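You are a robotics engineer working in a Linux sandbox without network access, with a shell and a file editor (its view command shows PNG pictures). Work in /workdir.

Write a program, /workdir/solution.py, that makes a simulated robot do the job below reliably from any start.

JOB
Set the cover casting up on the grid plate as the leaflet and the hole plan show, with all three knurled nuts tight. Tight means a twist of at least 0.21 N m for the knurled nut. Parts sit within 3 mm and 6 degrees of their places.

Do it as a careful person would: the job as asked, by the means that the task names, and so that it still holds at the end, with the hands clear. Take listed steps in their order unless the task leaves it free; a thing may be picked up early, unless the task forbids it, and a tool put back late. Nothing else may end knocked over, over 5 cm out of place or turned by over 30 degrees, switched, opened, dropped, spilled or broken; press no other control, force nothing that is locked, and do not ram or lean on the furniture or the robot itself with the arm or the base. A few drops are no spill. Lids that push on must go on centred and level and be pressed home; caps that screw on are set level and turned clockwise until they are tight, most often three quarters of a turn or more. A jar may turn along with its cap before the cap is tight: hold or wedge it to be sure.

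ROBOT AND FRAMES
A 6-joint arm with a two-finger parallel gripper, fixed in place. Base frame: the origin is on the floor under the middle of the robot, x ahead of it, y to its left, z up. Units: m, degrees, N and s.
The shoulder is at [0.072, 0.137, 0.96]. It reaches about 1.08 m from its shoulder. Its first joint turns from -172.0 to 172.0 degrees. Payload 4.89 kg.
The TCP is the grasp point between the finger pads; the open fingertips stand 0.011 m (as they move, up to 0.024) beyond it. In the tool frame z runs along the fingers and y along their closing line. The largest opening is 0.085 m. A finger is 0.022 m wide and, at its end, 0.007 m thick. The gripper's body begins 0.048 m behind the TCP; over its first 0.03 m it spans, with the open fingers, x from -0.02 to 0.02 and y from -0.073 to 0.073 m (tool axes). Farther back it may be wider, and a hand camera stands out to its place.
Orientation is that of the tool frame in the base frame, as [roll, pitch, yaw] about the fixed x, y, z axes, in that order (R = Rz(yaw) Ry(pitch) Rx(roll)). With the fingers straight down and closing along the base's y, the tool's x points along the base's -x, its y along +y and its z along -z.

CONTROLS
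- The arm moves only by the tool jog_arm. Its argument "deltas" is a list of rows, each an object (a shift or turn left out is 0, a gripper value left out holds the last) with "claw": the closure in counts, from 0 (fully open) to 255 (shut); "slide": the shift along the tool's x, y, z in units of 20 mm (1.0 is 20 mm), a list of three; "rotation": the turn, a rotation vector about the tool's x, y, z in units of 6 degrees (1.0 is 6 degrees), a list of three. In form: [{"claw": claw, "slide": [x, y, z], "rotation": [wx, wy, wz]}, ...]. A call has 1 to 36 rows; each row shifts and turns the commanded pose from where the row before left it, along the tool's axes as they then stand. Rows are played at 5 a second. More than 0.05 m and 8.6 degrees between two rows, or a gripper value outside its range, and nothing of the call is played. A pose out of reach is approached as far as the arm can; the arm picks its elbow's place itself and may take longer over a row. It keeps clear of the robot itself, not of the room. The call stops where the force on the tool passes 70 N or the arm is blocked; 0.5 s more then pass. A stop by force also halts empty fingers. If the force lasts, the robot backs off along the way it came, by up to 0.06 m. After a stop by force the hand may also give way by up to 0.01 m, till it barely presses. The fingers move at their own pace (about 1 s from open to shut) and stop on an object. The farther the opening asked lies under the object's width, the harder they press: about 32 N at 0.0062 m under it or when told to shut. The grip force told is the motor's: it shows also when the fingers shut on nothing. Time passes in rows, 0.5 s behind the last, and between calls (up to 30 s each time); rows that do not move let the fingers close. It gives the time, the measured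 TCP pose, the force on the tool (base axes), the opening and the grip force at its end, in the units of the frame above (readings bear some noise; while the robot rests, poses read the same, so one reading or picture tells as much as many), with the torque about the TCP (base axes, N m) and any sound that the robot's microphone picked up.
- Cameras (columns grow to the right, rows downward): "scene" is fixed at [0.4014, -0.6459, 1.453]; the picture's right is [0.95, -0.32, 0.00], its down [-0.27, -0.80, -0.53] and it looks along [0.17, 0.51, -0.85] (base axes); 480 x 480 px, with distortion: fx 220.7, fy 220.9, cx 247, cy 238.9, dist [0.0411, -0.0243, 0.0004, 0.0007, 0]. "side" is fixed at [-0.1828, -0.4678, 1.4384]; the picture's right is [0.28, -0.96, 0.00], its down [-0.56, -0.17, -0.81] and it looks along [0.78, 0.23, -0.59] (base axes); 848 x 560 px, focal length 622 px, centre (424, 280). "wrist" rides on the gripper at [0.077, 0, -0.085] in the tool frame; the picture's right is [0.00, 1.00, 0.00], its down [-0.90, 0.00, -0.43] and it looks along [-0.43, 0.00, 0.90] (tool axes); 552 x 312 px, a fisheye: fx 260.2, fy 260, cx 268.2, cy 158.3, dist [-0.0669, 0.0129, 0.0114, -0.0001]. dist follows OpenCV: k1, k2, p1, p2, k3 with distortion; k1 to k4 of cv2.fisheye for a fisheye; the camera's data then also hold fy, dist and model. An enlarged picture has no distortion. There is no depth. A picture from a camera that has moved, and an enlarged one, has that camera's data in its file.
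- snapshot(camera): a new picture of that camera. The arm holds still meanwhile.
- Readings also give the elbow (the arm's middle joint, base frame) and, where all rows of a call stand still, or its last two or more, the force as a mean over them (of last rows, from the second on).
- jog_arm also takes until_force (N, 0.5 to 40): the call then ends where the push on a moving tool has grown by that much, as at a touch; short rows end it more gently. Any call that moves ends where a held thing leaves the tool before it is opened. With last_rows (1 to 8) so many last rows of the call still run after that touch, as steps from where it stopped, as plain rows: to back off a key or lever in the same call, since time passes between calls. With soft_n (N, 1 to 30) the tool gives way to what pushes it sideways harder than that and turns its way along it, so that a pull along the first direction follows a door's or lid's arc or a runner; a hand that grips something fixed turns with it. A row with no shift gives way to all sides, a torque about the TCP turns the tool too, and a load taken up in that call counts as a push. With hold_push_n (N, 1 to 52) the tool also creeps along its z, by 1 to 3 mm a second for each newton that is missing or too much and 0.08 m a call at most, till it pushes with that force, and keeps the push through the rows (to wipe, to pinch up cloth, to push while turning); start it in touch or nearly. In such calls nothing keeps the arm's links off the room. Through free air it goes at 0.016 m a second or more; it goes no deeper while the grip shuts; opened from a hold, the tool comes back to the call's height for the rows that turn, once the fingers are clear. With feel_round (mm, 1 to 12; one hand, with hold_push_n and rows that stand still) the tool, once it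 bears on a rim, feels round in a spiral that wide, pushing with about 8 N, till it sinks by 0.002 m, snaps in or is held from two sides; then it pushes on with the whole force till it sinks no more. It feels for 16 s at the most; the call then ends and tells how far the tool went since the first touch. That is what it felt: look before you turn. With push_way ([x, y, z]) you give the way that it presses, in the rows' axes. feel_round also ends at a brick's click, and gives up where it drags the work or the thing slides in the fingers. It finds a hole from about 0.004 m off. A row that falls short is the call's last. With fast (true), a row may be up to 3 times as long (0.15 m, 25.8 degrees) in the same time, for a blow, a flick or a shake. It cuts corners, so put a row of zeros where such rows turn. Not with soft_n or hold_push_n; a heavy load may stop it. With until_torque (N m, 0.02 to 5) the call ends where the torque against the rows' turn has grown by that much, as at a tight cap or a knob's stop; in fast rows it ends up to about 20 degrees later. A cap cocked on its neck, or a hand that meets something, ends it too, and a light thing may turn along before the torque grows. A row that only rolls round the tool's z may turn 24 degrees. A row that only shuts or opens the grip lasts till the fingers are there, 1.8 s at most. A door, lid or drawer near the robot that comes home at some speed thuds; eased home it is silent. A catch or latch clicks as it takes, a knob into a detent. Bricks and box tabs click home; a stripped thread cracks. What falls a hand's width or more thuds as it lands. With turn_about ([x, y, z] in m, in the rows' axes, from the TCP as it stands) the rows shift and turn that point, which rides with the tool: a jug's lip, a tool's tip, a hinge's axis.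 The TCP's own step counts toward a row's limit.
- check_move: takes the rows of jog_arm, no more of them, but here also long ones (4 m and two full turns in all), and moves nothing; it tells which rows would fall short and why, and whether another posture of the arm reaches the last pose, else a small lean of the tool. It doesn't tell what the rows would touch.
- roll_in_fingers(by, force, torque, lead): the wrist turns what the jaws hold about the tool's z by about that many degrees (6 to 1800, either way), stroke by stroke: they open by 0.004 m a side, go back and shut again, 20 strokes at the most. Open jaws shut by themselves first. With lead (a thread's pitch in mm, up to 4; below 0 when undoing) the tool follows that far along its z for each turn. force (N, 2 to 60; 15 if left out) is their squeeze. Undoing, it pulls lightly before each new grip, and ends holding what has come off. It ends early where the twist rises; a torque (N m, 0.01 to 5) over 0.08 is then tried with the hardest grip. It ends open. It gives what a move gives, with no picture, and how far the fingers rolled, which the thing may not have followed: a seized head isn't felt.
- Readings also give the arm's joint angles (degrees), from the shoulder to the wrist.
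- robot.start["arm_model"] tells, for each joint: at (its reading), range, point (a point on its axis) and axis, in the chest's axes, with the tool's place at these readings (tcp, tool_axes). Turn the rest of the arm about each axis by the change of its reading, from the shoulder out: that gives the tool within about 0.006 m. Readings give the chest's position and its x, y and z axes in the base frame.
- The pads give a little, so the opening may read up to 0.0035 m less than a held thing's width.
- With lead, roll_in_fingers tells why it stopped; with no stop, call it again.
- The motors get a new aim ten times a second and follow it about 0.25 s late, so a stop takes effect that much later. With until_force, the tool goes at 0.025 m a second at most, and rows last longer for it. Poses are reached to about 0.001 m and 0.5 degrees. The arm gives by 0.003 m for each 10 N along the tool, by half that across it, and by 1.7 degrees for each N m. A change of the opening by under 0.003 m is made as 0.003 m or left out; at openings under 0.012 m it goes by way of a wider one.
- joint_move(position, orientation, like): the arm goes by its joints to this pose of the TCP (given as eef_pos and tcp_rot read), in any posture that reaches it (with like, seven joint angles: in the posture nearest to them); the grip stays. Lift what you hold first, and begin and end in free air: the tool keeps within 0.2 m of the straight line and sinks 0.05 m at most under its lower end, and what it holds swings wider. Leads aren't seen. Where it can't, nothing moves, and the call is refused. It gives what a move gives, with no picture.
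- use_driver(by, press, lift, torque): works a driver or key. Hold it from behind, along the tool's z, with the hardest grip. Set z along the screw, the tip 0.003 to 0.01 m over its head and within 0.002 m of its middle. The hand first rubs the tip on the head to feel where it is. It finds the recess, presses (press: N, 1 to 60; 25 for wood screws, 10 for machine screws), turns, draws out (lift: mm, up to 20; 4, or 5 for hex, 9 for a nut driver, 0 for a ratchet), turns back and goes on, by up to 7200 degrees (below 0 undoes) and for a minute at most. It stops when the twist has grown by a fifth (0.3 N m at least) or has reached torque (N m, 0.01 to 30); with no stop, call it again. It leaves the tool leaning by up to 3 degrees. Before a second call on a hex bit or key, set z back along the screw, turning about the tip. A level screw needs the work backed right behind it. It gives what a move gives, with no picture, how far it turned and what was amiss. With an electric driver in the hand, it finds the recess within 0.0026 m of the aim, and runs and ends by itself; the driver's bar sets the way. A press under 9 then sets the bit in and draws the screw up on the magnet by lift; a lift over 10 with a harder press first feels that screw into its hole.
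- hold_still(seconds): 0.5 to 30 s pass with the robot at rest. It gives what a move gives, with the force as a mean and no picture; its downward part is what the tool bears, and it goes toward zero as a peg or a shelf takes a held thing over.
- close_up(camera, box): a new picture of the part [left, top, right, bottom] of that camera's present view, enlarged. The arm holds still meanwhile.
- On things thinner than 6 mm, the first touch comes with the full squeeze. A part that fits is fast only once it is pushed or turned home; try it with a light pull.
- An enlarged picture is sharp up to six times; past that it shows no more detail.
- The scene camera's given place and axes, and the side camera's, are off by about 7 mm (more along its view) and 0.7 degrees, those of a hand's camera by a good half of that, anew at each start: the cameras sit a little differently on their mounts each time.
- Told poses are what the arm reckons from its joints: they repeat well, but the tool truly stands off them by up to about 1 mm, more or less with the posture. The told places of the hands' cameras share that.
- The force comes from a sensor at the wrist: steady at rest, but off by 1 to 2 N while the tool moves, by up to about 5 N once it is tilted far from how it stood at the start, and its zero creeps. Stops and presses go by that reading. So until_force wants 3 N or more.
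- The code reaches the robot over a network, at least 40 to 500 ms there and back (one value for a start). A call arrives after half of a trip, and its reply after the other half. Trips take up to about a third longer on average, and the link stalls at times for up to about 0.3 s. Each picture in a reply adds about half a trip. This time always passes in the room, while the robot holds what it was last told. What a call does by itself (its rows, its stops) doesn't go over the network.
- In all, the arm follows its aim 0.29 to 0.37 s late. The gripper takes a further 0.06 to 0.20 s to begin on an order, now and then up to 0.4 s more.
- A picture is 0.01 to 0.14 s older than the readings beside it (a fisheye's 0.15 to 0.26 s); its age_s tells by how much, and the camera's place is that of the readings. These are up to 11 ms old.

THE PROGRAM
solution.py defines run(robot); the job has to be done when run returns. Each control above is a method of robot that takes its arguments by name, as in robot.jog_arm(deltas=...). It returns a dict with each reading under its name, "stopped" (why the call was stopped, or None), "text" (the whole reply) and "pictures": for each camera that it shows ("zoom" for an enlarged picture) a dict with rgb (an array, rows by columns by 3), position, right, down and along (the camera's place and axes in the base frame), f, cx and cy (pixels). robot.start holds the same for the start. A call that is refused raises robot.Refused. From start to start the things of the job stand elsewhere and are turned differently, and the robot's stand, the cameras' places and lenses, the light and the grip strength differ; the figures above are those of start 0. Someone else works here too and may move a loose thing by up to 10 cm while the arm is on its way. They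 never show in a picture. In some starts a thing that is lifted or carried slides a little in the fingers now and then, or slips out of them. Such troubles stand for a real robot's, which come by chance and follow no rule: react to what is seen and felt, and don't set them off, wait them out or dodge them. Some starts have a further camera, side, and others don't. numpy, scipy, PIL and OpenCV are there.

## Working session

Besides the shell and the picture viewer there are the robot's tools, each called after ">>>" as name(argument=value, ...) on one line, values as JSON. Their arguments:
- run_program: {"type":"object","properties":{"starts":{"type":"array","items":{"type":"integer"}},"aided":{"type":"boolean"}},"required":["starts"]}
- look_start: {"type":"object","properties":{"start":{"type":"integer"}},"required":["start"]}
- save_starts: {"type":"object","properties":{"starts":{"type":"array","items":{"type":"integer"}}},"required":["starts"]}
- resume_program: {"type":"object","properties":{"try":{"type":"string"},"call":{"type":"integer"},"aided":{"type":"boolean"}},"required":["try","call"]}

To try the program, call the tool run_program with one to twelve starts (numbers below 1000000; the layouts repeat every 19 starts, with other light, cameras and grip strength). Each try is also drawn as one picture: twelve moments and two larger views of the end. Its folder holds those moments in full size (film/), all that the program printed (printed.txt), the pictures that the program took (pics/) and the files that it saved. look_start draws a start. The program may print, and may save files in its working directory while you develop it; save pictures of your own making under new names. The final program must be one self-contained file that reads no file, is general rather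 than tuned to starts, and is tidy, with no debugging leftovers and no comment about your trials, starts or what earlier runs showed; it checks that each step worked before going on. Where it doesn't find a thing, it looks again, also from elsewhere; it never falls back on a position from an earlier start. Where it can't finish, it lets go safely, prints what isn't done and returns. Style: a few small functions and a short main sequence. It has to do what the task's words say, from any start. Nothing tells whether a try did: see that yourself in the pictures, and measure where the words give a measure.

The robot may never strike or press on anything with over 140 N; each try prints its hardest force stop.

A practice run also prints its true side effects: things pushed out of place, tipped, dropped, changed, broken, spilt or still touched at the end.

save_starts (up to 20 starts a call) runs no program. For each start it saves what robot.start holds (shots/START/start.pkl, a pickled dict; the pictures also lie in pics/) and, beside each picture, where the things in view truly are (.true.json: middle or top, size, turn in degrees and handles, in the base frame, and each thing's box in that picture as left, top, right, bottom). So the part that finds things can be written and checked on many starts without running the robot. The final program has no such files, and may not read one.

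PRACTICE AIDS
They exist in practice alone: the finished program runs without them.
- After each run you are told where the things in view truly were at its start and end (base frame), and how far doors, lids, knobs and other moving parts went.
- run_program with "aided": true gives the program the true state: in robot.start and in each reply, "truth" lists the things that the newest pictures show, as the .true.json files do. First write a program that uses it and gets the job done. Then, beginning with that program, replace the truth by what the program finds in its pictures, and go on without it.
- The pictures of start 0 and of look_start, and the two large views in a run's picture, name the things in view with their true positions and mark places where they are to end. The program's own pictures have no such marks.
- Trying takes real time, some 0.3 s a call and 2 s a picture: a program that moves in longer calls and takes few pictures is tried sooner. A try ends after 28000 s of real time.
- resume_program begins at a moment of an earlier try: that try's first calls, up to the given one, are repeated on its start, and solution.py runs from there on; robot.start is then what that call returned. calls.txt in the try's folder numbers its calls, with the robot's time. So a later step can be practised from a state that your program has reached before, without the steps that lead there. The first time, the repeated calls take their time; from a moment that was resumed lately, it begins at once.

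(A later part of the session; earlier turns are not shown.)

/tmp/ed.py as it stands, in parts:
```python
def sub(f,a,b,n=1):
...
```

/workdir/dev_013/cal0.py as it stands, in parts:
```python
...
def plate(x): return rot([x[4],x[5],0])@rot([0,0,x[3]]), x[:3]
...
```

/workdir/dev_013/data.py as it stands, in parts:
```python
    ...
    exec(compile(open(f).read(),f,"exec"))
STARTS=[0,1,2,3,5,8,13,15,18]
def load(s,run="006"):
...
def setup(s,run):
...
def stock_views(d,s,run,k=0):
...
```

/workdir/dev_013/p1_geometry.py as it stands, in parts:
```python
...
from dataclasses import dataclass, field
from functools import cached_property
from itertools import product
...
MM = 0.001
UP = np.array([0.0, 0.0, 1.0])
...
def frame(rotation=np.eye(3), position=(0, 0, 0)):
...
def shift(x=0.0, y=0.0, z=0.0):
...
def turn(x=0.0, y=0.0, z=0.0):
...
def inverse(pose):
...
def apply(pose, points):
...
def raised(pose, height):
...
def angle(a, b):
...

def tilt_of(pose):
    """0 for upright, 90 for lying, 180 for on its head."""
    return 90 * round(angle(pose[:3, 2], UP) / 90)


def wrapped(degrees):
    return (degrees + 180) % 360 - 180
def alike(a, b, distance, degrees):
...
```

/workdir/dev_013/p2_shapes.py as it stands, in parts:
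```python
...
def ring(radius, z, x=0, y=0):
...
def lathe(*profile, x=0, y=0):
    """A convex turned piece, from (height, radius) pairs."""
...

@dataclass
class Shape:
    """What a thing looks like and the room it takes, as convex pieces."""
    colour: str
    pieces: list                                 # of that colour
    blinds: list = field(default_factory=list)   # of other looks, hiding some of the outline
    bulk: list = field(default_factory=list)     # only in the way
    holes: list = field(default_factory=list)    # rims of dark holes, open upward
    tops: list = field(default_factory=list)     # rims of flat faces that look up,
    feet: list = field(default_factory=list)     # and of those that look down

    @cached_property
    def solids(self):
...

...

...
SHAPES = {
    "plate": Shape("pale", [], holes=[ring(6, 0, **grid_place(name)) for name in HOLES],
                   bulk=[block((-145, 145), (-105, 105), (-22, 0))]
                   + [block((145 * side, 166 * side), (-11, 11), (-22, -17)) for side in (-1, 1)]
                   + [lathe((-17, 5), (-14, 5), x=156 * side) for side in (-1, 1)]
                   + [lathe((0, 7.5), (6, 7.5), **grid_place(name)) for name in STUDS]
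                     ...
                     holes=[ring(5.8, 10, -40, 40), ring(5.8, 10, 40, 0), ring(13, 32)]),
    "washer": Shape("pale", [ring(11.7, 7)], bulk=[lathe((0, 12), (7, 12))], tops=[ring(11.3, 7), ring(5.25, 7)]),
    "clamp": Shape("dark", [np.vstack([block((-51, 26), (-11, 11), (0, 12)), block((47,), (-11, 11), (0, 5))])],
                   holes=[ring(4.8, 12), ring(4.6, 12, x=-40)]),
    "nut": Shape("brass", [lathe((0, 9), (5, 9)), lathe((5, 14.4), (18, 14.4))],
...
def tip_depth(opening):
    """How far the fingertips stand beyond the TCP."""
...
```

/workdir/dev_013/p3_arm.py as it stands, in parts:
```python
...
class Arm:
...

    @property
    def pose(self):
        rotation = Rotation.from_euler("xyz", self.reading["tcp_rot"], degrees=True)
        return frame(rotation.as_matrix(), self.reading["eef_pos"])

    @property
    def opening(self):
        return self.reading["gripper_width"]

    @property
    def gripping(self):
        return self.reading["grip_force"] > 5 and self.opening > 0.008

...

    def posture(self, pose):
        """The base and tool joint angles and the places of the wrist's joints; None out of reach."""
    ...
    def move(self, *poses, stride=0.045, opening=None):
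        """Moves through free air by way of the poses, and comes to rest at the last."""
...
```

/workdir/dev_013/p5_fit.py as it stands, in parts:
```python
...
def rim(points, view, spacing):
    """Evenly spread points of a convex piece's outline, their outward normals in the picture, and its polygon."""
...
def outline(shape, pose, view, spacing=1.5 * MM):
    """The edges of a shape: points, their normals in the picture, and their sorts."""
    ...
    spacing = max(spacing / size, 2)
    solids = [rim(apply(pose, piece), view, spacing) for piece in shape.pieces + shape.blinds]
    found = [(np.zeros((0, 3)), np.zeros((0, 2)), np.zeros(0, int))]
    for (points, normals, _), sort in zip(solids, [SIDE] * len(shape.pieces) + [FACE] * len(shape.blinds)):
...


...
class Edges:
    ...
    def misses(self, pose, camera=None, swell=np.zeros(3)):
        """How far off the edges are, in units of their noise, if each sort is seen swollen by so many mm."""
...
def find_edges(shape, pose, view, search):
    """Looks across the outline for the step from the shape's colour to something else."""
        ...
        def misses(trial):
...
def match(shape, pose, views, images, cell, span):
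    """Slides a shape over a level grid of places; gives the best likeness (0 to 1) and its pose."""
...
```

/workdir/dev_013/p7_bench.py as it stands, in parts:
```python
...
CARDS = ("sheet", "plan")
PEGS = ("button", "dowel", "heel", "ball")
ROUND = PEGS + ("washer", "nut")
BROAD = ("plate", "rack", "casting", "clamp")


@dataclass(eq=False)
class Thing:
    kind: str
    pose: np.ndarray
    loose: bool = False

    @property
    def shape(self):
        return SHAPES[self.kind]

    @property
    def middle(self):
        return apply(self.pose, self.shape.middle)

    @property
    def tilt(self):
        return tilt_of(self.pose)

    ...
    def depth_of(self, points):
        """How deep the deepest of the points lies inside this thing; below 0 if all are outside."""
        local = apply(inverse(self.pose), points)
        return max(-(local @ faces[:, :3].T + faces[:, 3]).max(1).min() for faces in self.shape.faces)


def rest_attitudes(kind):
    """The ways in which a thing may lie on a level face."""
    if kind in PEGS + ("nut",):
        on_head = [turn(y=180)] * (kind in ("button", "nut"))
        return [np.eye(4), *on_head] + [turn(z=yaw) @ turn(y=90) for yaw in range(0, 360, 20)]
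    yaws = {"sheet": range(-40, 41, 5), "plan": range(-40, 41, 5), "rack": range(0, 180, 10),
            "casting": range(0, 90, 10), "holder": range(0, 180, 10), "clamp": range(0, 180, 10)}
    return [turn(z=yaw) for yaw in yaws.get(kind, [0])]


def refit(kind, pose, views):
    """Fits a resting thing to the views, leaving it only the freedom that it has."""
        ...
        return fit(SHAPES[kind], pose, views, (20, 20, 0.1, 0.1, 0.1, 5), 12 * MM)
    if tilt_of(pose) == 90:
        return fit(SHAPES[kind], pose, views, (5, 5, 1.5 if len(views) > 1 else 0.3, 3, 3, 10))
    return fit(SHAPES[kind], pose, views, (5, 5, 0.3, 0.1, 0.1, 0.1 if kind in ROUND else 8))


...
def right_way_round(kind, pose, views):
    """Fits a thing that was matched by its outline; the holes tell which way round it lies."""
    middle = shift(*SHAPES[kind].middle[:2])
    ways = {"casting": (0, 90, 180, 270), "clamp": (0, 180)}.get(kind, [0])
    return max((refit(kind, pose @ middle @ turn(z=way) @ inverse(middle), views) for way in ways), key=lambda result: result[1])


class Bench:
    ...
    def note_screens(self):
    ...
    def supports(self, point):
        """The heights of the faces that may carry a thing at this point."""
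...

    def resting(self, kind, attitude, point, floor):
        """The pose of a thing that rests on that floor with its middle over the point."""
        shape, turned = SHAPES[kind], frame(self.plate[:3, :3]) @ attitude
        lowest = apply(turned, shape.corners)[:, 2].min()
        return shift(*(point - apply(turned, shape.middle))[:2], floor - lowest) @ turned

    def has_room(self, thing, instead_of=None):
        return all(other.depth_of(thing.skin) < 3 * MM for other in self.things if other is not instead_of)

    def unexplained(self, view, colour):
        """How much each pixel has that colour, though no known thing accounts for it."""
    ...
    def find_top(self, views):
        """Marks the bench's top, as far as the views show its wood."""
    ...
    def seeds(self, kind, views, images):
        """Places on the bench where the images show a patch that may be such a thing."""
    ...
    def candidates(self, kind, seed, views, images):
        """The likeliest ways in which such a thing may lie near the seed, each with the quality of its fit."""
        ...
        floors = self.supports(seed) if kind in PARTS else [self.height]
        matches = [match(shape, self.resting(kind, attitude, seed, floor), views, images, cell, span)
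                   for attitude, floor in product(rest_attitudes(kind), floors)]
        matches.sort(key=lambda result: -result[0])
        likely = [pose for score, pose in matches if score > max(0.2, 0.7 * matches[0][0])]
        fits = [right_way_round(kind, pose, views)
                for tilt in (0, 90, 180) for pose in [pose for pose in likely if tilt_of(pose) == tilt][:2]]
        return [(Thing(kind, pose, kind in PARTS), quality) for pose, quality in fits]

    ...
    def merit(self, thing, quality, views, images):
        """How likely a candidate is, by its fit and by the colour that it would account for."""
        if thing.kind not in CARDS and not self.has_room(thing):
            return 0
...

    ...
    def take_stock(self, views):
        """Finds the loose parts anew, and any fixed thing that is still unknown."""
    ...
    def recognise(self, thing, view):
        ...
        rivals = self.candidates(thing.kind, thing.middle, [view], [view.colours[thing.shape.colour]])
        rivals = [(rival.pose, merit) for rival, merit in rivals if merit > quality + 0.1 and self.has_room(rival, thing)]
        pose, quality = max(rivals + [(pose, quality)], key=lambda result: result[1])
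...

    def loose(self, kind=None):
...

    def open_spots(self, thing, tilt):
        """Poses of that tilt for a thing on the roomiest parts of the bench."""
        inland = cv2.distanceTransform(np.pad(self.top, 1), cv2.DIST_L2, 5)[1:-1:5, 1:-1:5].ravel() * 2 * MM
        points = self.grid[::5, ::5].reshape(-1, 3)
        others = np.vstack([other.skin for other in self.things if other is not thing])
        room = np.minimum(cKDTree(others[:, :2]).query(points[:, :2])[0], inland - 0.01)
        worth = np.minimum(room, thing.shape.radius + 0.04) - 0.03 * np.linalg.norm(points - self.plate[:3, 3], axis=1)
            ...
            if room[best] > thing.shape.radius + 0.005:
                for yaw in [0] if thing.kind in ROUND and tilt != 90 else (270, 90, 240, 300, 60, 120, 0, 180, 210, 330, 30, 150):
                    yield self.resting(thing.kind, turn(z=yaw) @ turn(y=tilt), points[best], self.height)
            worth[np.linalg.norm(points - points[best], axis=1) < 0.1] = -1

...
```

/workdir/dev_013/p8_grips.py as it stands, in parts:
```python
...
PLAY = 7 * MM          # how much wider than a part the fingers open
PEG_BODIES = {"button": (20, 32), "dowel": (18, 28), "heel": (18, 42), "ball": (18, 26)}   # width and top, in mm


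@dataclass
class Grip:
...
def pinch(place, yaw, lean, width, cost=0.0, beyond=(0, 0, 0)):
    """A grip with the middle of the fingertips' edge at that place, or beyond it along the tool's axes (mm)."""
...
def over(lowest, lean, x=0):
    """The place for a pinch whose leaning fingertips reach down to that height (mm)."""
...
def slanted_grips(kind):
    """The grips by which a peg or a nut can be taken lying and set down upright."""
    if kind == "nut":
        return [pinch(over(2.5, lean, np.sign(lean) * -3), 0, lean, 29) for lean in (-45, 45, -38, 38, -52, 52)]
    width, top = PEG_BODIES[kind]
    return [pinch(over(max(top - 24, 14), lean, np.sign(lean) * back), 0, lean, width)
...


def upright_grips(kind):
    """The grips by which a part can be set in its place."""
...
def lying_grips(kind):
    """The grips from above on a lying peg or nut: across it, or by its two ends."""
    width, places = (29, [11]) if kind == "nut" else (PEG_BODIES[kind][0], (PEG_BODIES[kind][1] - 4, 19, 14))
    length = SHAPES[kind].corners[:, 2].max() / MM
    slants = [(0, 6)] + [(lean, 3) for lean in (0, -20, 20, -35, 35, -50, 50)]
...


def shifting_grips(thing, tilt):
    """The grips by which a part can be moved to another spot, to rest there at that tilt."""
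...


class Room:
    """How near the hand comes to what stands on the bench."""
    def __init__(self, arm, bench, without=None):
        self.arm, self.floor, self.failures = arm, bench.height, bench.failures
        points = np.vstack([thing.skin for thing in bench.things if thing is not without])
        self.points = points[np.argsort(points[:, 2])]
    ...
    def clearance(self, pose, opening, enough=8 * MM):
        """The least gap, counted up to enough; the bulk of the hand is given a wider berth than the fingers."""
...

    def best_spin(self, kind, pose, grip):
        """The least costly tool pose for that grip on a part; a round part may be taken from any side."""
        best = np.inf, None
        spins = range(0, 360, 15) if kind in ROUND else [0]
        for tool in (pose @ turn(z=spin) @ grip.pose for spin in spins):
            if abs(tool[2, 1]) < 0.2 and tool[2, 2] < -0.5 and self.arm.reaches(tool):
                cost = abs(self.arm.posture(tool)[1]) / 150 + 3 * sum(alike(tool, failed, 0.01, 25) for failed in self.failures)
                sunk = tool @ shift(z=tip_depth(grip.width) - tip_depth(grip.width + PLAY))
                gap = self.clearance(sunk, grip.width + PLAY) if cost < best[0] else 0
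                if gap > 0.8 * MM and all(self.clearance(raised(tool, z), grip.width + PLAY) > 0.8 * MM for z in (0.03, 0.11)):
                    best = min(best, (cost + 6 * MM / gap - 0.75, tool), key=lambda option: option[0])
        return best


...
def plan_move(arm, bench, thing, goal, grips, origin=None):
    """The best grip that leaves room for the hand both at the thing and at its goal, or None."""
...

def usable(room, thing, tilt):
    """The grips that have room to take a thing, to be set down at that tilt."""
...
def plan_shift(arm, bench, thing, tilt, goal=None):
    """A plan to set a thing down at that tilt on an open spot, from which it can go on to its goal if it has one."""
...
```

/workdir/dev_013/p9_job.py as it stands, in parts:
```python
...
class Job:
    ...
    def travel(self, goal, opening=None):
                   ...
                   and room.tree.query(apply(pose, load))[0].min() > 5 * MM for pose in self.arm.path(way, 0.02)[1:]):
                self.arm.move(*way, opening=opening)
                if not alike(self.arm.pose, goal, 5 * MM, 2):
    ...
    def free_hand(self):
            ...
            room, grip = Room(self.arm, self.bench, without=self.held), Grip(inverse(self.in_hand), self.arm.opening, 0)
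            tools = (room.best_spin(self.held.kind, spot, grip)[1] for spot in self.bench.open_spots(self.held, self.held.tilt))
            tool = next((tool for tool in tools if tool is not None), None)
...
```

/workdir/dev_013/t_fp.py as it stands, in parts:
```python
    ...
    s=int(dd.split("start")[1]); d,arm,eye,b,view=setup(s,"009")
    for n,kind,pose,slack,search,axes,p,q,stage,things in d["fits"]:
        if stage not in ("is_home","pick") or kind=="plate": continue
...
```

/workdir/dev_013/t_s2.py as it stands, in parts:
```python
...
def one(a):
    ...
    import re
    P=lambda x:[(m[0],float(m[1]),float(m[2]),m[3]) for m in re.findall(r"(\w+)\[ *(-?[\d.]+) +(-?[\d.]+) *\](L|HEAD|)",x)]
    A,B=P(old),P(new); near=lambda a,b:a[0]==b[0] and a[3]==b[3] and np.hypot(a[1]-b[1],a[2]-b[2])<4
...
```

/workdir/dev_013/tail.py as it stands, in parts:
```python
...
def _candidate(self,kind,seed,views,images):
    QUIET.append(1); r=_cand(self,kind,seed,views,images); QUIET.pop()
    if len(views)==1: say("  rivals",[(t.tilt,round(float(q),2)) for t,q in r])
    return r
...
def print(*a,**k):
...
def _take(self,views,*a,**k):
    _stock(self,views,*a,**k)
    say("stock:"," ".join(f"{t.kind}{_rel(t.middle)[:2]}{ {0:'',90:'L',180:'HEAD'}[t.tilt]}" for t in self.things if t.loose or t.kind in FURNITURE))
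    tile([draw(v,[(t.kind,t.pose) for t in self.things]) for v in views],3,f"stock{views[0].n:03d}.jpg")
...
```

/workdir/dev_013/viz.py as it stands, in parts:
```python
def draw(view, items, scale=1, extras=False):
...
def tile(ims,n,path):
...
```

View /workdir/v/a.jpg

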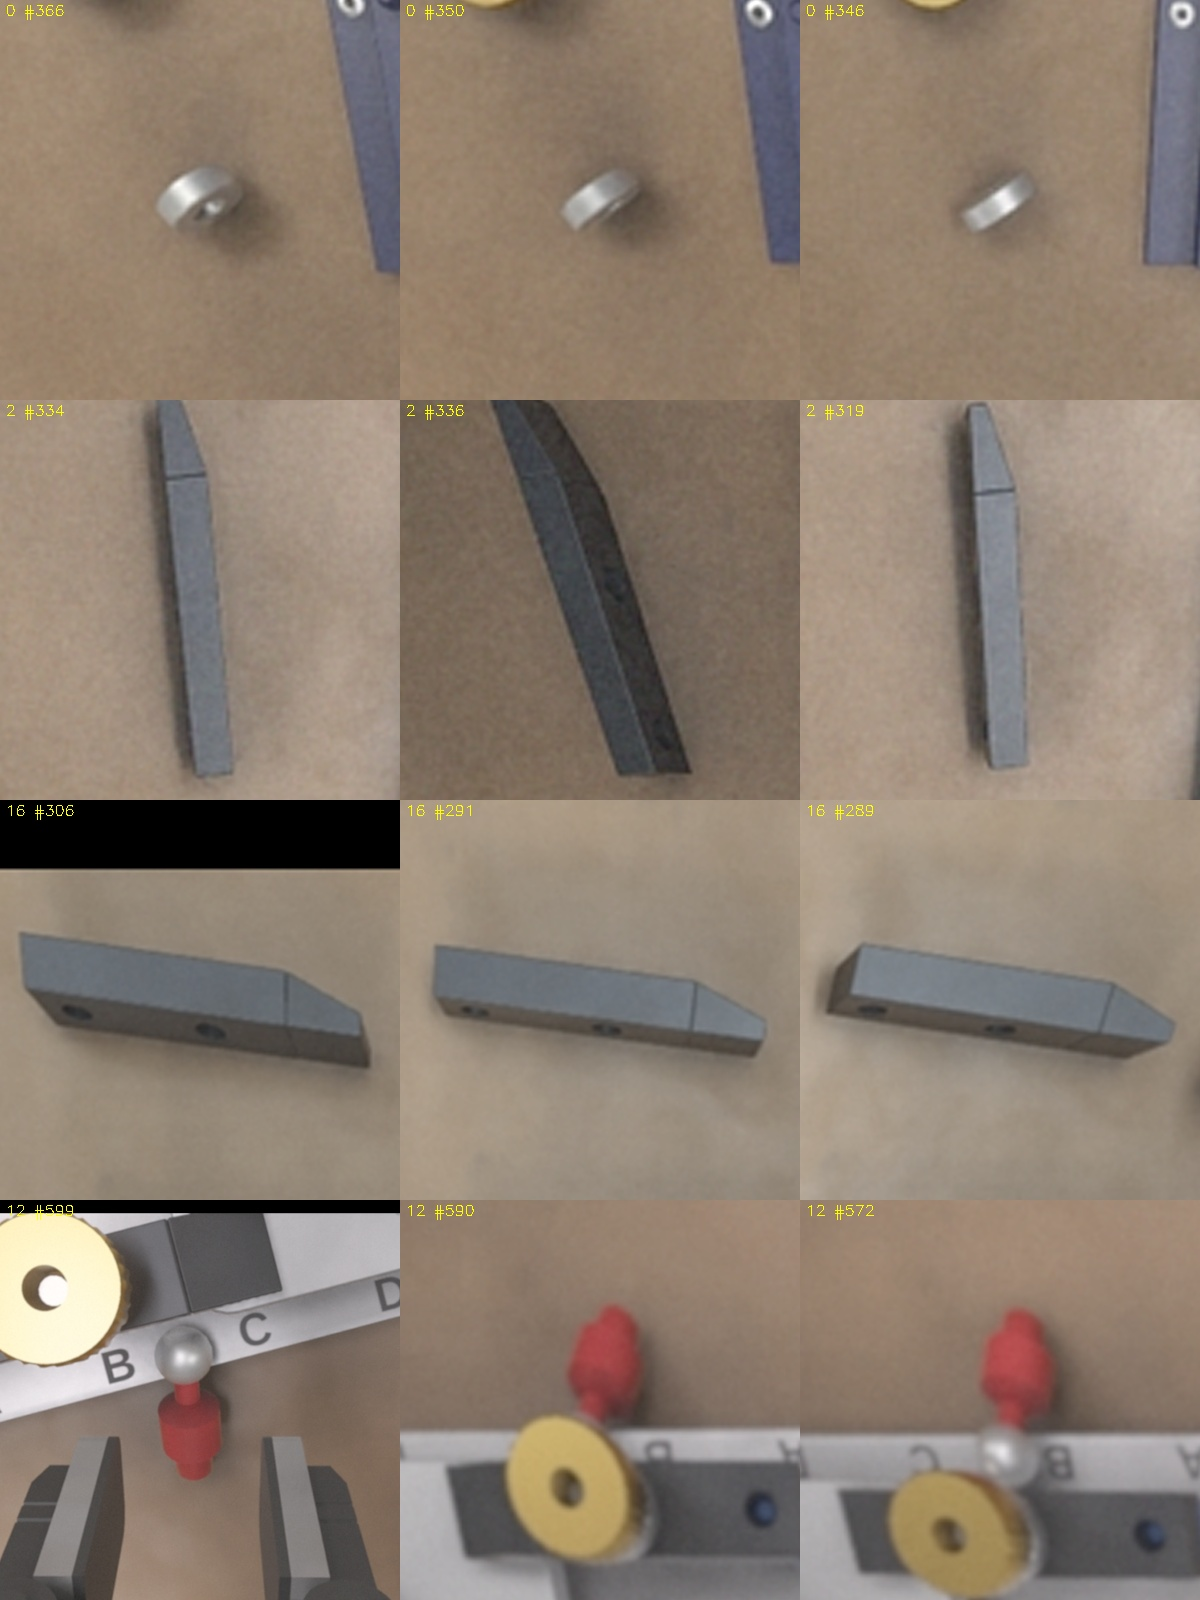

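```bash
cd /workdir/dev; cat > /tmp/e1.py <<'E'
exec(open("/tmp/ed.py").read())
sub("p1_geometry.py","from functools import cached_property","from functools import cache, cached_property")
sub("p1_geometry.py",'''def tilt_of(pose):
    """0 for upright, 90 for lying, 180 for on its head."""
    return 90 * round(angle(pose[:3, 2], UP) / 90)


''','')
# shapes
sub("p2_shapes.py",'''    feet: list = field(default_factory=list)     # and of those that look down
''','''    feet: list = field(default_factory=list)     # and of those that look down
    shiny: bool = False                          # its sides mirror the bench, so that only its top shows
''')
sub("p2_shapes.py",'''"washer": Shape("pale", [ring(11.7, 7)], bulk=[lathe((0, 12), (7, 12))], tops=[ring(11.3, 7), ring(5.25, 7)]),''',
 '''"washer": Shape("pale", [lathe((0, 11.7), (7, 11.7))], tops=[ring(11.3, 7), ring(5.25, 7)], shiny=True),''')
sub("p2_shapes.py",'''holes=[ring(4.8, 12), ring(4.6, 12, x=-40)]),''','''holes=[ring(4.8, 12), ring(4.6, 12, x=-40)], feet=[ring(4.8, 0), ring(4.6, 0, x=-40)]),''')
sub("p3_arm.py","self.opening > 0.008","self.opening > 3 * MM")
sub("p5_fit.py",'''    solids = [rim(apply(pose, piece), view, spacing) for piece in shape.pieces + shape.blinds]
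''','''    pieces = [apply(pose, piece) for piece in shape.pieces + shape.blinds]
    if shape.shiny:
        pieces = [piece[piece[:, 2] > piece[:, 2].max() - 0.4 * np.ptp(piece[:, 2])] for piece in pieces]
    solids = [rim(piece, view, spacing) for piece in pieces]
''')
# bench
sub("p7_bench.py",'''BROAD = ("plate", "rack", "casting", "clamp")

''','''BROAD = ("plate", "rack", "casting", "clamp")

# The ways up in which a part may rest. Tipped, a round part lies on its side and a clamp stands on its heel.
UPRIGHT, TIPPED, ON_HEAD, ON_LEFT, ON_RIGHT = range(5)
STANCES = [np.eye(4), turn(y=-90), turn(y=180), turn(x=-90), turn(x=90)]


def stance_of(kind, pose):
    x, y, z = pose[2, :3]
    up = (np.hypot(x, y), 0, z) if kind in ROUND else (x, y, z)
    return np.argmax([attitude[2, :3] @ up for attitude in STANCES])


def righted(kind, stance):
    """The stance into which a part has to be turned next, or None if it can be set in its place from this one."""
    if stance == UPRIGHT or (stance == TIPPED and kind in PEGS):
        return None
    return UPRIGHT if stance == TIPPED else TIPPED

''')
sub("p7_bench.py",'''    @property
    def tilt(self):
        return tilt_of(self.pose)

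    @property
    def upset(self):
        """Whether it has to be turned over before it can be set in its place."""
        return self.tilt > (90 if self.kind in PEGS else 0)
''','''    @property
    def stance(self):
        return stance_of(self.kind, self.pose)

    @property
    def upset(self):
        return righted(self.kind, self.stance) is not None
''')
sub("p7_bench.py",'''        local = apply(inverse(self.pose), points)
        return max(-(local @ faces[:, :3].T + faces[:, 3]).max(1).min() for faces in self.shape.faces)
''','''        local = apply(inverse(self.pose), points[np.linalg.norm(points - self.middle, axis=1) < self.shape.radius])
        return max(-(local @ faces[:, :3].T + faces[:, 3]).max(1).min(initial=1) for faces in self.shape.faces)
''')
sub("p7_bench.py",'''    """The ways in which a thing may lie on a level face."""
    if kind in PEGS + ("nut",):
        on_head = [turn(y=180)] * (kind in ("button", "nut"))
        return [np.eye(4), *on_head] + [turn(z=yaw) @ turn(y=90) for yaw in range(0, 360, 20)]
    yaws = {"sheet": range(-40, 41, 5), "plan": range(-40, 41, 5), "rack": range(0, 180, 10),
            "casting": range(0, 90, 10), "holder": range(0, 180, 10), "clamp": range(0, 180, 10)}
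    return [turn(z=yaw) for yaw in yaws.get(kind, [0])]
''','''    """The ways in which a thing may lie on a level face, as far as they differ in outline."""
    if kind in ROUND:
        on_head = [STANCES[ON_HEAD]] * (kind in ("button", "nut"))
        return [STANCES[UPRIGHT], *on_head] + [turn(z=yaw) @ STANCES[TIPPED] for yaw in range(0, 360, 20)]
    yaws = range(-40, 41, 5) if kind in CARDS else range(0, 90 if kind == "casting" else 180, 10)
    stances = (UPRIGHT, ON_LEFT, TIPPED) if kind == "clamp" else (UPRIGHT,)
    return [turn(z=yaw) @ STANCES[stance] for stance, yaw in product(stances, yaws)]


def resting(kind, attitude, point, floor):
    """The pose of a thing of that attitude that rests on that floor with its middle over the point."""
    shape = SHAPES[kind]
    lowest = apply(attitude, shape.corners)[:, 2].min()
    return shift(*(point - apply(attitude, shape.middle))[:2], floor - lowest) @ attitude


def has_room(thing, others):
    return all(other.depth_of(thing.skin) < 3 * MM for other in others)


def propped(kind, pose, others):
    """The pose of a long part with one end raised as far as the things under it require."""
    shape = SHAPES[kind]
    hinge = np.cross(pose[:3, np.ptp(shape.corners, axis=0).argmax()], UP)
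    middle, floor = apply(pose, shape.middle), apply(pose, shape.corners)[:, 2].min()
    inclines = sorted(range(-40, 41, 5), key=abs) if kind in PEGS + ("clamp",) and hinge @ hinge > 0.5 else []
    poses = (resting(kind, turn(*hinge * incline) @ pose, middle, floor) for incline in inclines)
    return next((pose for pose in poses if has_room(Thing(kind, pose), others)), pose)
''')
sub("p7_bench.py",'''    if tilt_of(pose) == 90:
''','''    if (kind in ROUND and stance_of(kind, pose) == TIPPED) or angle(abs(pose[2, :3]), abs(pose[2, :3]).round()) > 3:
''')
sub("p7_bench.py",'''    middle = shift(*SHAPES[kind].middle[:2])
    ways = {"casting": (0, 90, 180, 270), "clamp": (0, 180)}.get(kind, [0])
    return max((refit(kind, pose @ middle @ turn(z=way) @ inverse(middle), views) for way in ways), key=lambda result: result[1])
''','''    middle = shift(*SHAPES[kind].middle)
    ways = {"casting": UP * [[90], [180], [270]], "clamp": 180 * np.eye(3)}.get(kind, [])
    poses = [pose] + [pose @ middle @ turn(*way) @ inverse(middle) for way in ways]
    return max((refit(kind, pose, views) for pose in poses if pose[2, 0] > -0.8), key=lambda result: result[1])
''')
sub("p7_bench.py",'''    def resting(self, kind, attitude, point, floor):
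        """The pose of a thing that rests on that floor with its middle over the point."""
        shape, turned = SHAPES[kind], frame(self.plate[:3, :3]) @ attitude
        lowest = apply(turned, shape.corners)[:, 2].min()
        return shift(*(point - apply(turned, shape.middle))[:2], floor - lowest) @ turned

    def has_room(self, thing, instead_of=None):
        return all(other.depth_of(thing.skin) < 3 * MM for other in self.things if other is not instead_of)

''','''    def besides(self, thing):
        return [other for other in self.things if other is not thing]

''')
sub("p7_bench.py",'''        matches = [match(shape, self.resting(kind, attitude, seed, floor), views, images, cell, span)
''','''        matches = [match(shape, resting(kind, self.plate @ attitude, seed, floor), views, images, cell, span)
''')
sub("p7_bench.py",'''        fits = [right_way_round(kind, pose, views)
                for tilt in (0, 90, 180) for pose in [pose for pose in likely if tilt_of(pose) == tilt][:2]]
''','''        likely = [pose for stance in range(len(STANCES)) for pose in [p for p in likely if stance_of(kind, p) == stance][:2]]
        others = [thing for thing in self.things if thing.kind != kind]
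        fits = [right_way_round(kind, propped(kind, pose, others), views) for pose in likely]
''')
sub("p7_bench.py","not self.has_room(thing):","not has_room(thing, self.things):")
sub("p7_bench.py","self.has_room(rival, thing)]","has_room(rival, self.besides(thing))]")
sub("p7_bench.py",'''    def open_spots(self, thing, tilt):
        """Poses of that tilt for a thing on the roomiest parts of the bench."""''','''    def open_spots(self, thing, stance):
        """Poses of that stance for a thing on the roomiest parts of the bench."""''')
sub("p7_bench.py","for other in self.things if other is not thing])\n        room","for other in self.besides(thing)])\n        room")
sub("p7_bench.py",'''                for yaw in [0] if thing.kind in ROUND and tilt != 90 else (270, 90, 240, 300, 60, 120, 0, 180, 210, 330, 30, 150):
                    yield self.resting(thing.kind, turn(z=yaw) @ turn(y=tilt), points[best], self.height)
''','''                for yaw in [0] if thing.kind in ROUND and stance != TIPPED else (90, 270, 60, 120, 240, 300, 180, 0, 30, 150, 210, 330):
                    yield resting(thing.kind, self.plate @ turn(z=yaw) @ STANCES[stance], points[best], self.height)
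''')
# grips
sub("p8_grips.py",'''    """The grips by which a peg or a nut can be taken lying and set down upright."""
    if kind == "nut":
        return [pinch(over(2.5, lean, np.sign(lean) * -3), 0, lean, 29) for lean in (-45, 45, -38, 38, -52, 52)]
''','''    """The grips by which a round part can be taken lying and set down upright."""
    if kind in RINGS:
        width, _, lowest, back = RINGS[kind]
        return [pinch(over(lowest, lean, np.sign(lean) * back), 0, lean, width) for lean in (-45, 45, -38, 38, -52, 52)]
''')
sub("p8_grips.py",'''"ball": (18, 26)}   # width and top, in mm
''','''"ball": (18, 26)}   # width and top, in mm
RINGS = {"nut": (29, 11, 2.5, -3), "washer": (24, 3.5, 1.2, -7)}   # width, middle, and the place of a slanted grip
''')
sub("p8_grips.py",'''    """The grips from above on a lying peg or nut: across it, or by its two ends."""
    width, places = (29, [11]) if kind == "nut" else (PEG_BODIES[kind][0], (PEG_BODIES[kind][1] - 4, 19, 14))
''','''    """The grips from above on a round part that lies on its side: across it, or by its two ends."""
    width, *places = RINGS[kind][:2] if kind in RINGS else (PEG_BODIES[kind][0], PEG_BODIES[kind][1] - 4, 19, 14)
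''')
s=open("p8_grips.py").read(); a=s.index("def shifting_grips"); b=s.index("class Room")
s=s[:a]+'''def clamp_grips():
    """Further grips on a clamp: near its ends, and slanted ones that stand it on its heel from any of its long faces."""
    ends = [pinch(over(1.5 + abs(roll) * 0.38, lean, x) @ turn(x=roll), yaw, lean, 22, 3)
            for x, yaw, lean, roll in product((-42, -10, 22), (0, 180), (0, -25), (0, -10, 10))]
    faces = [(shift(z=6 * MM) @ turn(x=roll) @ shift(z=-height / 2 * MM), 34 - height)
             for roll, height in ((0, 12), (90, 22), (180, 12), (270, 22))]
    return ends + [pinch(face @ over(1.5, lean, x), yaw, lean, width, abs(x + 14) / 12)
                   for (face, width), x, (yaw, lean) in product(faces, (-14, 0, -26), ((0, 45), (180, -45), (0, 0), (180, 0)))]


@cache
def all_grips(kind):
    """The grips by which a part can be moved or turned over, however it lies."""
    grips = upright_grips(kind) + (clamp_grips() if kind == "clamp" else [])
    if kind in RINGS:
        width, middle = RINGS[kind][:2]
        grips += slanted_grips(kind) + [pinch(over(1.8 + middle / 4, lean), 0, lean, width) for lean in (-15, -25)]
    if kind in ("button", "nut"):
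        mirror = shift(z=(18 if kind == "nut" else 44) * MM) @ turn(y=180)
        grips += [Grip(mirror @ grip.pose, grip.width, grip.cost) for grip in grips]
    return grips + (lying_grips(kind) if kind in ROUND else [])


def tool_poses(kind, pose, grip):
    """The poses of that grip on a part with the fingers level and well down; a round part may be taken from any side."""
    tools = (pose @ turn(z=spin) @ grip.pose for spin in (range(0, 360, 15) if kind in ROUND else [0]))
    return [tool for tool in tools if abs(tool[2, 1]) < 0.2 and tool[2, 2] < -0.5]


'''+s[b:]
a=s.index("    def best_spin"); b=s.index("@dataclass\nclass Plan")
s=s[:a]+'''    def best_spin(self, kind, pose, grip):
        """The least costly tool pose for that grip on a part, and its cost."""
        best = np.inf, None
        for tool in filter(self.arm.reaches, tool_poses(kind, pose, grip)):
            cost = abs(self.arm.posture(tool)[1]) / 150 + 3 * sum(alike(tool, failed, 0.01, 25) for failed in self.failures)
            sunk = tool @ shift(z=tip_depth(grip.width) - tip_depth(grip.width + PLAY))
            gap = self.clearance(sunk, grip.width + PLAY) if cost < best[0] else 0
            if gap > 0.8 * MM and all(self.clearance(raised(tool, z), grip.width + PLAY) > 0.8 * MM for z in (0.03, 0.11)):
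                best = min(best, (cost + 6 * MM / gap - 0.75, tool), key=lambda option: option[0])
        return best


'''+s[b:]
a=s.index("def usable")
s=s[:a]+'''def plan_shift(arm, bench, thing, stance, goal=None, origin=None):
    """A plan to set a thing down in that stance on an open spot, from which it can go on to its goal if it has one."""
    kind, room, onward = thing.kind, Room(arm, bench, without=thing), righted(thing.kind, stance)
    grips = [grip for grip in all_grips(kind) if tool_poses(kind, STANCES[stance], grip)
             and room.best_spin(kind, thing.pose if origin is None else origin, grip)[1] is not None]
    for spot in bench.open_spots(thing, stance) if grips else []:
        plan = plan_move(arm, bench, thing, spot, grips, origin)
        if plan and (goal is None or (plan_move(arm, bench, thing, goal, upright_grips(kind), spot) if onward is None
                                      else plan_shift(arm, bench, thing, onward, None, spot))):
            return plan
    return None


def ways_round(arm, bench, kind, goal):
    """For a part that no grip brings to its goal: tries to turn it over, to lay it handily, or to move a neighbour."""
    for wanted in bench.loose(kind):
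        if wanted.upset:
            yield plan_shift(arm, bench, wanted, righted(kind, wanted.stance), goal)
        yield plan_shift(arm, bench, wanted, wanted.stance, goal)
    places = [thing.middle for thing in bench.loose(kind)] + [goal[:3, 3]]
    gaps = {thing: cKDTree(thing.skin).query(places)[0].min() for thing in bench.loose() if thing.kind != kind}
    yield from (plan_shift(arm, bench, thing, thing.stance) for thing in sorted(gaps, key=gaps.get) if gaps[thing] < 0.08)
'''
s=s.replace("for thing in bench.things if thing is not without])","for thing in bench.besides(without)])")
open("p8_grips.py","w").write(s)
sub("p9_job.py","self.held, self.held.tilt))","self.held, self.held.stance))")
sub("p9_job.py","self.arm.move(*way, opening=opening)","self.arm.move(*way, stride=0.025 if self.held else 0.045, opening=opening)")
sub("tail.py","(t.tilt,round","(int(t.stance),round")
sub("tail.py","{ {0:'',90:'L',180:'HEAD'}[t.tilt]}","{['','L','HEAD','LEFT','RIGHT'][t.stance]}")
sub("t_s2.py","{ {0:'',90:'L',180:'HEAD'}[t.tilt]}","{['','L','HEAD','LEFT','RIGHT'][t.stance]}")
sub("t_s2.py","(L|HEAD|)","(LEFT|RIGHT|L|HEAD|)")
sub("data.py","STARTS=[","Thing.tilt=property(lambda t:[0,90,180,90,90][t.stance])\nSTARTS=[")
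E
python3 /tmp/e1.py; python3 build.py final; grep -n "tilt" p*.py
```

```text
1380 lines
p8_grips.py:60:    endwise = [pinch(shift(z=length / 2 * MM) @ turn(y=-90) @ shift(y=side * MM, z=-bite * MM) @ turn(y=tilt),
p8_grips.py:61:                     yaw, 0, length, 7 - bite + (abs(side) + abs(tilt)) / 4)
p8_grips.py:62:               for side, yaw, (bite, tilt) in product((0, -4, 4, -6.5, 6.5), (90, 270), ((6, 0), (3, 0), (3, -6), (3, 6)))]
```

```bash
cd /workdir/dev; cat > /tmp/e2.py <<'E'
exec(open("/tmp/ed.py").read())
sub("p8_grips.py","for lean in (-45, 45, -38, 38, -52, 52)]","for lean in (-45, 45, -38, 38, -52, 52, -15, -25)]")
sub("p8_grips.py",'''    grips = upright_grips(kind) + (clamp_grips() if kind == "clamp" else [])
    if kind in RINGS:
        width, middle = RINGS[kind][:2]
        grips += slanted_grips(kind) + [pinch(over(1.8 + middle / 4, lean), 0, lean, width) for lean in (-15, -25)]
''','''    grips = upright_grips(kind) + (clamp_grips() if kind == "clamp" else slanted_grips(kind) if kind in RINGS else [])
''')
E
python3 /tmp/e2.py; cat > /tmp/w2.py <<'E'
import sys,time
exec(open("data.py").read())
for run,s,k,kind in [("013",0,5,"washer"),("013",2,4,"clamp"),("013",16,3,"clamp"),("013",12,10,"ball")]:
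    d,arm,eye,b,view=setup(s,run); views=[view(n) for n in stock_views(d,s,run,k)][:6]
    b.things=[Thing(*t) for t in d["things"]]; t0=time.time(); b.take_stock(views)
    print(s,[v.n for v in views],round(time.time()-t0),"s")
    for t in b.loose(kind):
        print("  ",kind,np.round(apply(inverse(b.plate),t.middle)*1000,1),t.stance,t.pose[2,:3].round(2),refit(kind,t.pose,views)[1])
    tile([draw(v,[(t.kind,t.pose) for t in b.loose()],1,False) for v in views],3,f"/workdir/v/s{s}.jpg")
E
python3 /tmp/w2.py; for s in 0 2 16 12; do ls ../runs/013_start$s | head -0; done
```

```text
0 [304, 306, 308, 310, 312, 314] 5 s
   washer [411.  -50.8  -9. ] 1 [ 1.   -0.03 -0.02] 0.7358490566037735
2 [261, 263, 265, 267, 269, 271] 26 s
   clamp [217.  -82.6 -11. ] 4 [-0.  1. -0.] 0.9030023094688222
16 [231, 233, 235, 237, 239, 241] 27 s
   clamp [  91.4 -175.8  -11.3] 3 [ 0. -1.  0.] 0.9056122448979592
12 [502, 504, 506, 508, 510, 512] 1 s
   ball [ -69.6 -121.2    4.2] 0 [ 0. -0.  1.] 0.4866666666666667
```

```bash
cd /workdir/dev; cat > /tmp/w3.py <<'E'
import sys,time
exec(open("data.py").read())
run,s,kind="013",12,"ball"
for k in (10,11,12):
    d,arm,eye,b,view=setup(s,run); views=[view(n) for n in stock_views(d,s,run,k)][:6]
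    b.things=[Thing(*t) for t in d["things"] if not t[2]]; b.find_top(views); b.note_screens()
    images=[b.unexplained(v,"red") for v in views]
    R=lambda p:np.round(apply(inverse(b.plate),p)*1000,1)
    _p=propped
    def propped(kind,pose,others):
        p=_p(kind,pose,others); print("   prop",R(apply(pose,SHAPES[kind].middle)),(inverse(b.plate)@pose)[:3,2].round(2),"->",R(apply(p,SHAPES[kind].middle)),(inverse(b.plate)@p)[:3,2].round(2)); return p
    for seed in b.seeds(kind,views,images):
        print("seed",R(seed),b.supports(seed))
        for t,q in b.candidates(kind,seed,views,images):
            print("  ",R(t.middle),(inverse(b.plate)@t.pose)[:3,2].round(2),round(q,2),round(b.merit(t,q,views,images),2),[ (o.kind,round(o.depth_of(t.skin)*1000,1)) for o in b.things if o.depth_of(t.skin)>0])
    propped=_p
E
python3 /tmp/w3.py
```

```text
seed [ -70. -122.   -7.] {np.float64(0.7402029932293382)}
   prop [ -70.  -119.2    4.4] [-0. -0.  1.] -> [ -70.  -119.2    4.4] [-0. -0.  1.]
   [ -69.6 -121.2    4.2] [-0. -0.  1.] 0.5 0.28 []
seed [ -70. -122.   -7.] {np.float64(0.7402029932293382)}
   prop [ -70.  -119.2    4.4] [-0. -0.  1.] -> [ -70.  -119.2    4.4] [-0. -0.  1.]
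   [ -68.8 -120.7    4.5] [-0. -0.  1.] 0.47 0.29 []
seed [ -70. -122.   -7.] {np.float64(0.7402029932293382)}
   prop [ -70.  -119.2    4.4] [-0. -0.  1.] -> [ -70.  -119.2    4.4] [-0. -0.  1.]
   prop [ -67.2 -130.5  -13. ] [ 0.17 -0.98  0.  ] -> [ -67.2 -130.5  -13. ] [ 0.17 -0.98  0.  ]
   prop [ -70.  -113.5  -13. ] [-0.17  0.98  0.  ] -> [ -70.  -113.5   -3.1] [-0.14  0.81  0.57]
   [ -70.  -119.5    4.6] [-0.  0.  1.] 0.46 0.24 []
   [ -68.2 -128.6   -9.6] [ 0.13 -0.97 -0.22] 0.56 0 [('plate', np.float64(3.1))]
   [ -70.7 -115.2   -2.6] [-0.17  0.79  0.59] 0.89 0.78 []
seed [344. -70.  -7.] {np.float64(0.7402029932293382), np.float64(0.7520688504951402)}
seed [346. -46.  -7.] {np.float64(0.7402029932293382), np.float64(0.7520520754623427)}
```

```bash
cd /workdir/dev; python3 - <<'E'
exec(open("/tmp/ed.py").read())
sub("p7_bench.py","max(0.2, 0.7 * matches[0][0])","max(0.2, 0.5 * matches[0][0])")
E
python3 /tmp/w3.py; (time python3 t_survey.py 008:0 008:1 008:2 008:4 008:5 008:8 008:15 009:3 009:6 009:7 009:9 009:10 009:11 009:12 009:13 009:14 009:16 009:17) 2>&1
```

```text
seed [ -70. -122.   -7.] {np.float64(0.7402029932293382)}
   prop [ -70.  -119.2    4.4] [-0. -0.  1.] -> [ -70.  -119.2    4.4] [-0. -0.  1.]
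   prop [ -71.4 -112.1  -13. ] [-0.17  0.98  0.  ] -> [ -71.4 -112.1   -3.1] [-0.14  0.81  0.57]
   prop [ -67.2 -130.5  -13. ] [ 0.17 -0.98  0.  ] -> [ -67.2 -130.5  -13. ] [ 0.17 -0.98  0.  ]
   [ -69.6 -121.2    4.2] [-0. -0.  1.] 0.5 0.28 []
   [ -70.4 -114.7   -2.8] [-0.16  0.8   0.57] 0.84 0.71 [('plate', np.float64(0.2))]
   [ -67.5 -128.3  -10.2] [ 0.22 -0.95 -0.23] 0.52 0 [('plate', np.float64(3.2))]
seed [ -70. -122.   -7.] {np.float64(0.7402029932293382)}
   prop [ -70.  -119.2    4.4] [-0. -0.  1.] -> [ -70.  -119.2    4.4] [-0. -0.  1.]
   prop [ -71.4 -112.1  -13. ] [-0.17  0.98  0.  ] -> [ -71.4 -112.1   -3.1] [-0.14  0.81  0.57]
   prop [ -68.6 -129.1  -13. ] [ 0.17 -0.98  0.  ] -> [ -68.6 -129.1  -13. ] [ 0.17 -0.98  0.  ]
   [ -68.8 -120.7    4.5] [-0. -0.  1.] 0.47 0.29 []
   [ -70.8 -114.5   -2.8] [-0.17  0.81  0.57] 0.85 0.73 [('plate', np.float64(0.2))]
   [ -67.8 -128.3   -9.1] [ 0.2  -0.96 -0.19] 0.49 0 [('plate', np.float64(3.4))]
seed [ -70. -122.   -7.] {np.float64(0.7402029932293382)}
   prop [ -70.  -119.2    4.4] [-0. -0.  1.] -> [ -70.  -119.2    4.4] [-0. -0.  1.]
   prop [ -67.2 -130.5  -13. ] [ 0.17 -0.98  0.  ] -> [ -67.2 -130.5  -13. ] [ 0.17 -0.98  0.  ]
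   prop [ -70.  -113.5  -13. ] [-0.17  0.98  0.  ] -> [ -70.  -113.5   -3.1] [-0.14  0.81  0.57]
   [ -70.  -119.5    4.6] [-0.  0.  1.] 0.46 0.24 []
   [ -68.2 -128.6   -9.6] [ 0.13 -0.97 -0.22] 0.56 0 [('plate', np.float64(3.1))]
   [ -70.7 -115.2   -2.6] [-0.17  0.79  0.59] 0.89 0.78 []
seed [344. -70.  -7.] {np.float64(0.7402029932293382), np.float64(0.7520688504951402)}
seed [346. -46.  -7.] {np.float64(0.7402029932293382), np.float64(0.7520520754623427)}
start 0 56s n=24
start 1 68s n=24
start 2 50s n=24
start 4 46s n=24
start 5 48s n=24
start 8 49s n=24
start 15 47s n=24
start 3 54s n=24
start 6 43s n=24
    clamp [ 174. -197.  -16.] tilt 180 0 err [ 0.3 -0.2  1.1]
start 7 55s n=24
start 9 54s n=24
start 10 51s n=24
start 11 51s n=24
start 12 49s n=24
start 13 46s n=24
    clamp [474. -17. -16.] tilt 180 0 err [0.9 0.4 0.3]
start 14 56s n=24
start 16 54s n=24
start 17 51s n=24

real	8m6.045s
user	14m43.301s
sys	0m10.431s
```

```bash
cd /workdir/dev; sed -i 's/d\["fits"\]/d.get("fits",[])/' t_flip.py; python3 t_flip.py
```

```text
54 q [0.86 0.9  0.97] margins [-0.02 -0.02  0.    0.02  0.02  0.02  0.02  0.02  0.03  0.03  0.03  0.03
  0.03  0.03  0.03  0.04  0.04  0.04  0.05  0.05  0.05  0.05  0.05  0.06
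  0.06  0.06  0.06  0.06  0.06  0.06  0.06  0.07  0.07  0.07  0.08  0.08
  0.08  0.08  0.08  0.08  0.08  0.08  0.08  0.09  0.09  0.09  0.1   0.1
  0.1   0.1   0.1   0.11  0.11  0.11]
32 q [0.76 0.89 0.96] margins [-0.13 -0.09 -0.06 -0.01 -0.01 -0.01  0.    0.01  0.01  0.02  0.03  0.03
  0.04  0.05  0.06  0.06  0.07  0.07  0.08  0.08  0.08  0.09  0.09  0.09
  0.09  0.1   0.1   0.1   0.1   0.1   0.1   0.13]
```

```bash
cd /workdir/dev; cat > /tmp/w4.py <<'E'
exec(open("t_flip.py").read().split("def one")[0])
ims=[]
def show(v,p,txt):
    e=find_edges(SHAPES["clamp"],p,v,0.7*MM); m=abs(e.misses(p))<3
    im=draw(v,[("clamp",p)],1); 
    for u,g in zip(e.pixels,m): cv2.circle(im,(int(u[0]+.5),int(u[1]+.5)),1,(0,255,255) if g else (0,0,255),-1)
    cv2.putText(im,txt,(5,15),0,.5,(0,255,255),1); return cv2.resize(im,(500,500*im.shape[0]//im.shape[1]))
for s,run in RUNS.items():
    d,arm,eye,b,view=setup(s,run)
    for f in d.get("fits",[]):
        if f[1]=="clamp" and f[8]=="pick":
            b.things=[Thing(*t) for t in f[9]]; b.note_screens(); v=view(f[0])
            A,B=refit("clamp",f[6],[v]),refit("clamp",f[6]@FL,[v])
            if A[1]-B[1]<-0.005: ims+=[show(v,A[0],f"{s} up {A[1]:.2f}"),show(v,B[0],f"head {B[1]:.2f}")]
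tile(ims[:12],4,"/workdir/v/a.jpg")
E
python3 /tmp/w4.py
```

```text
(no output)
```

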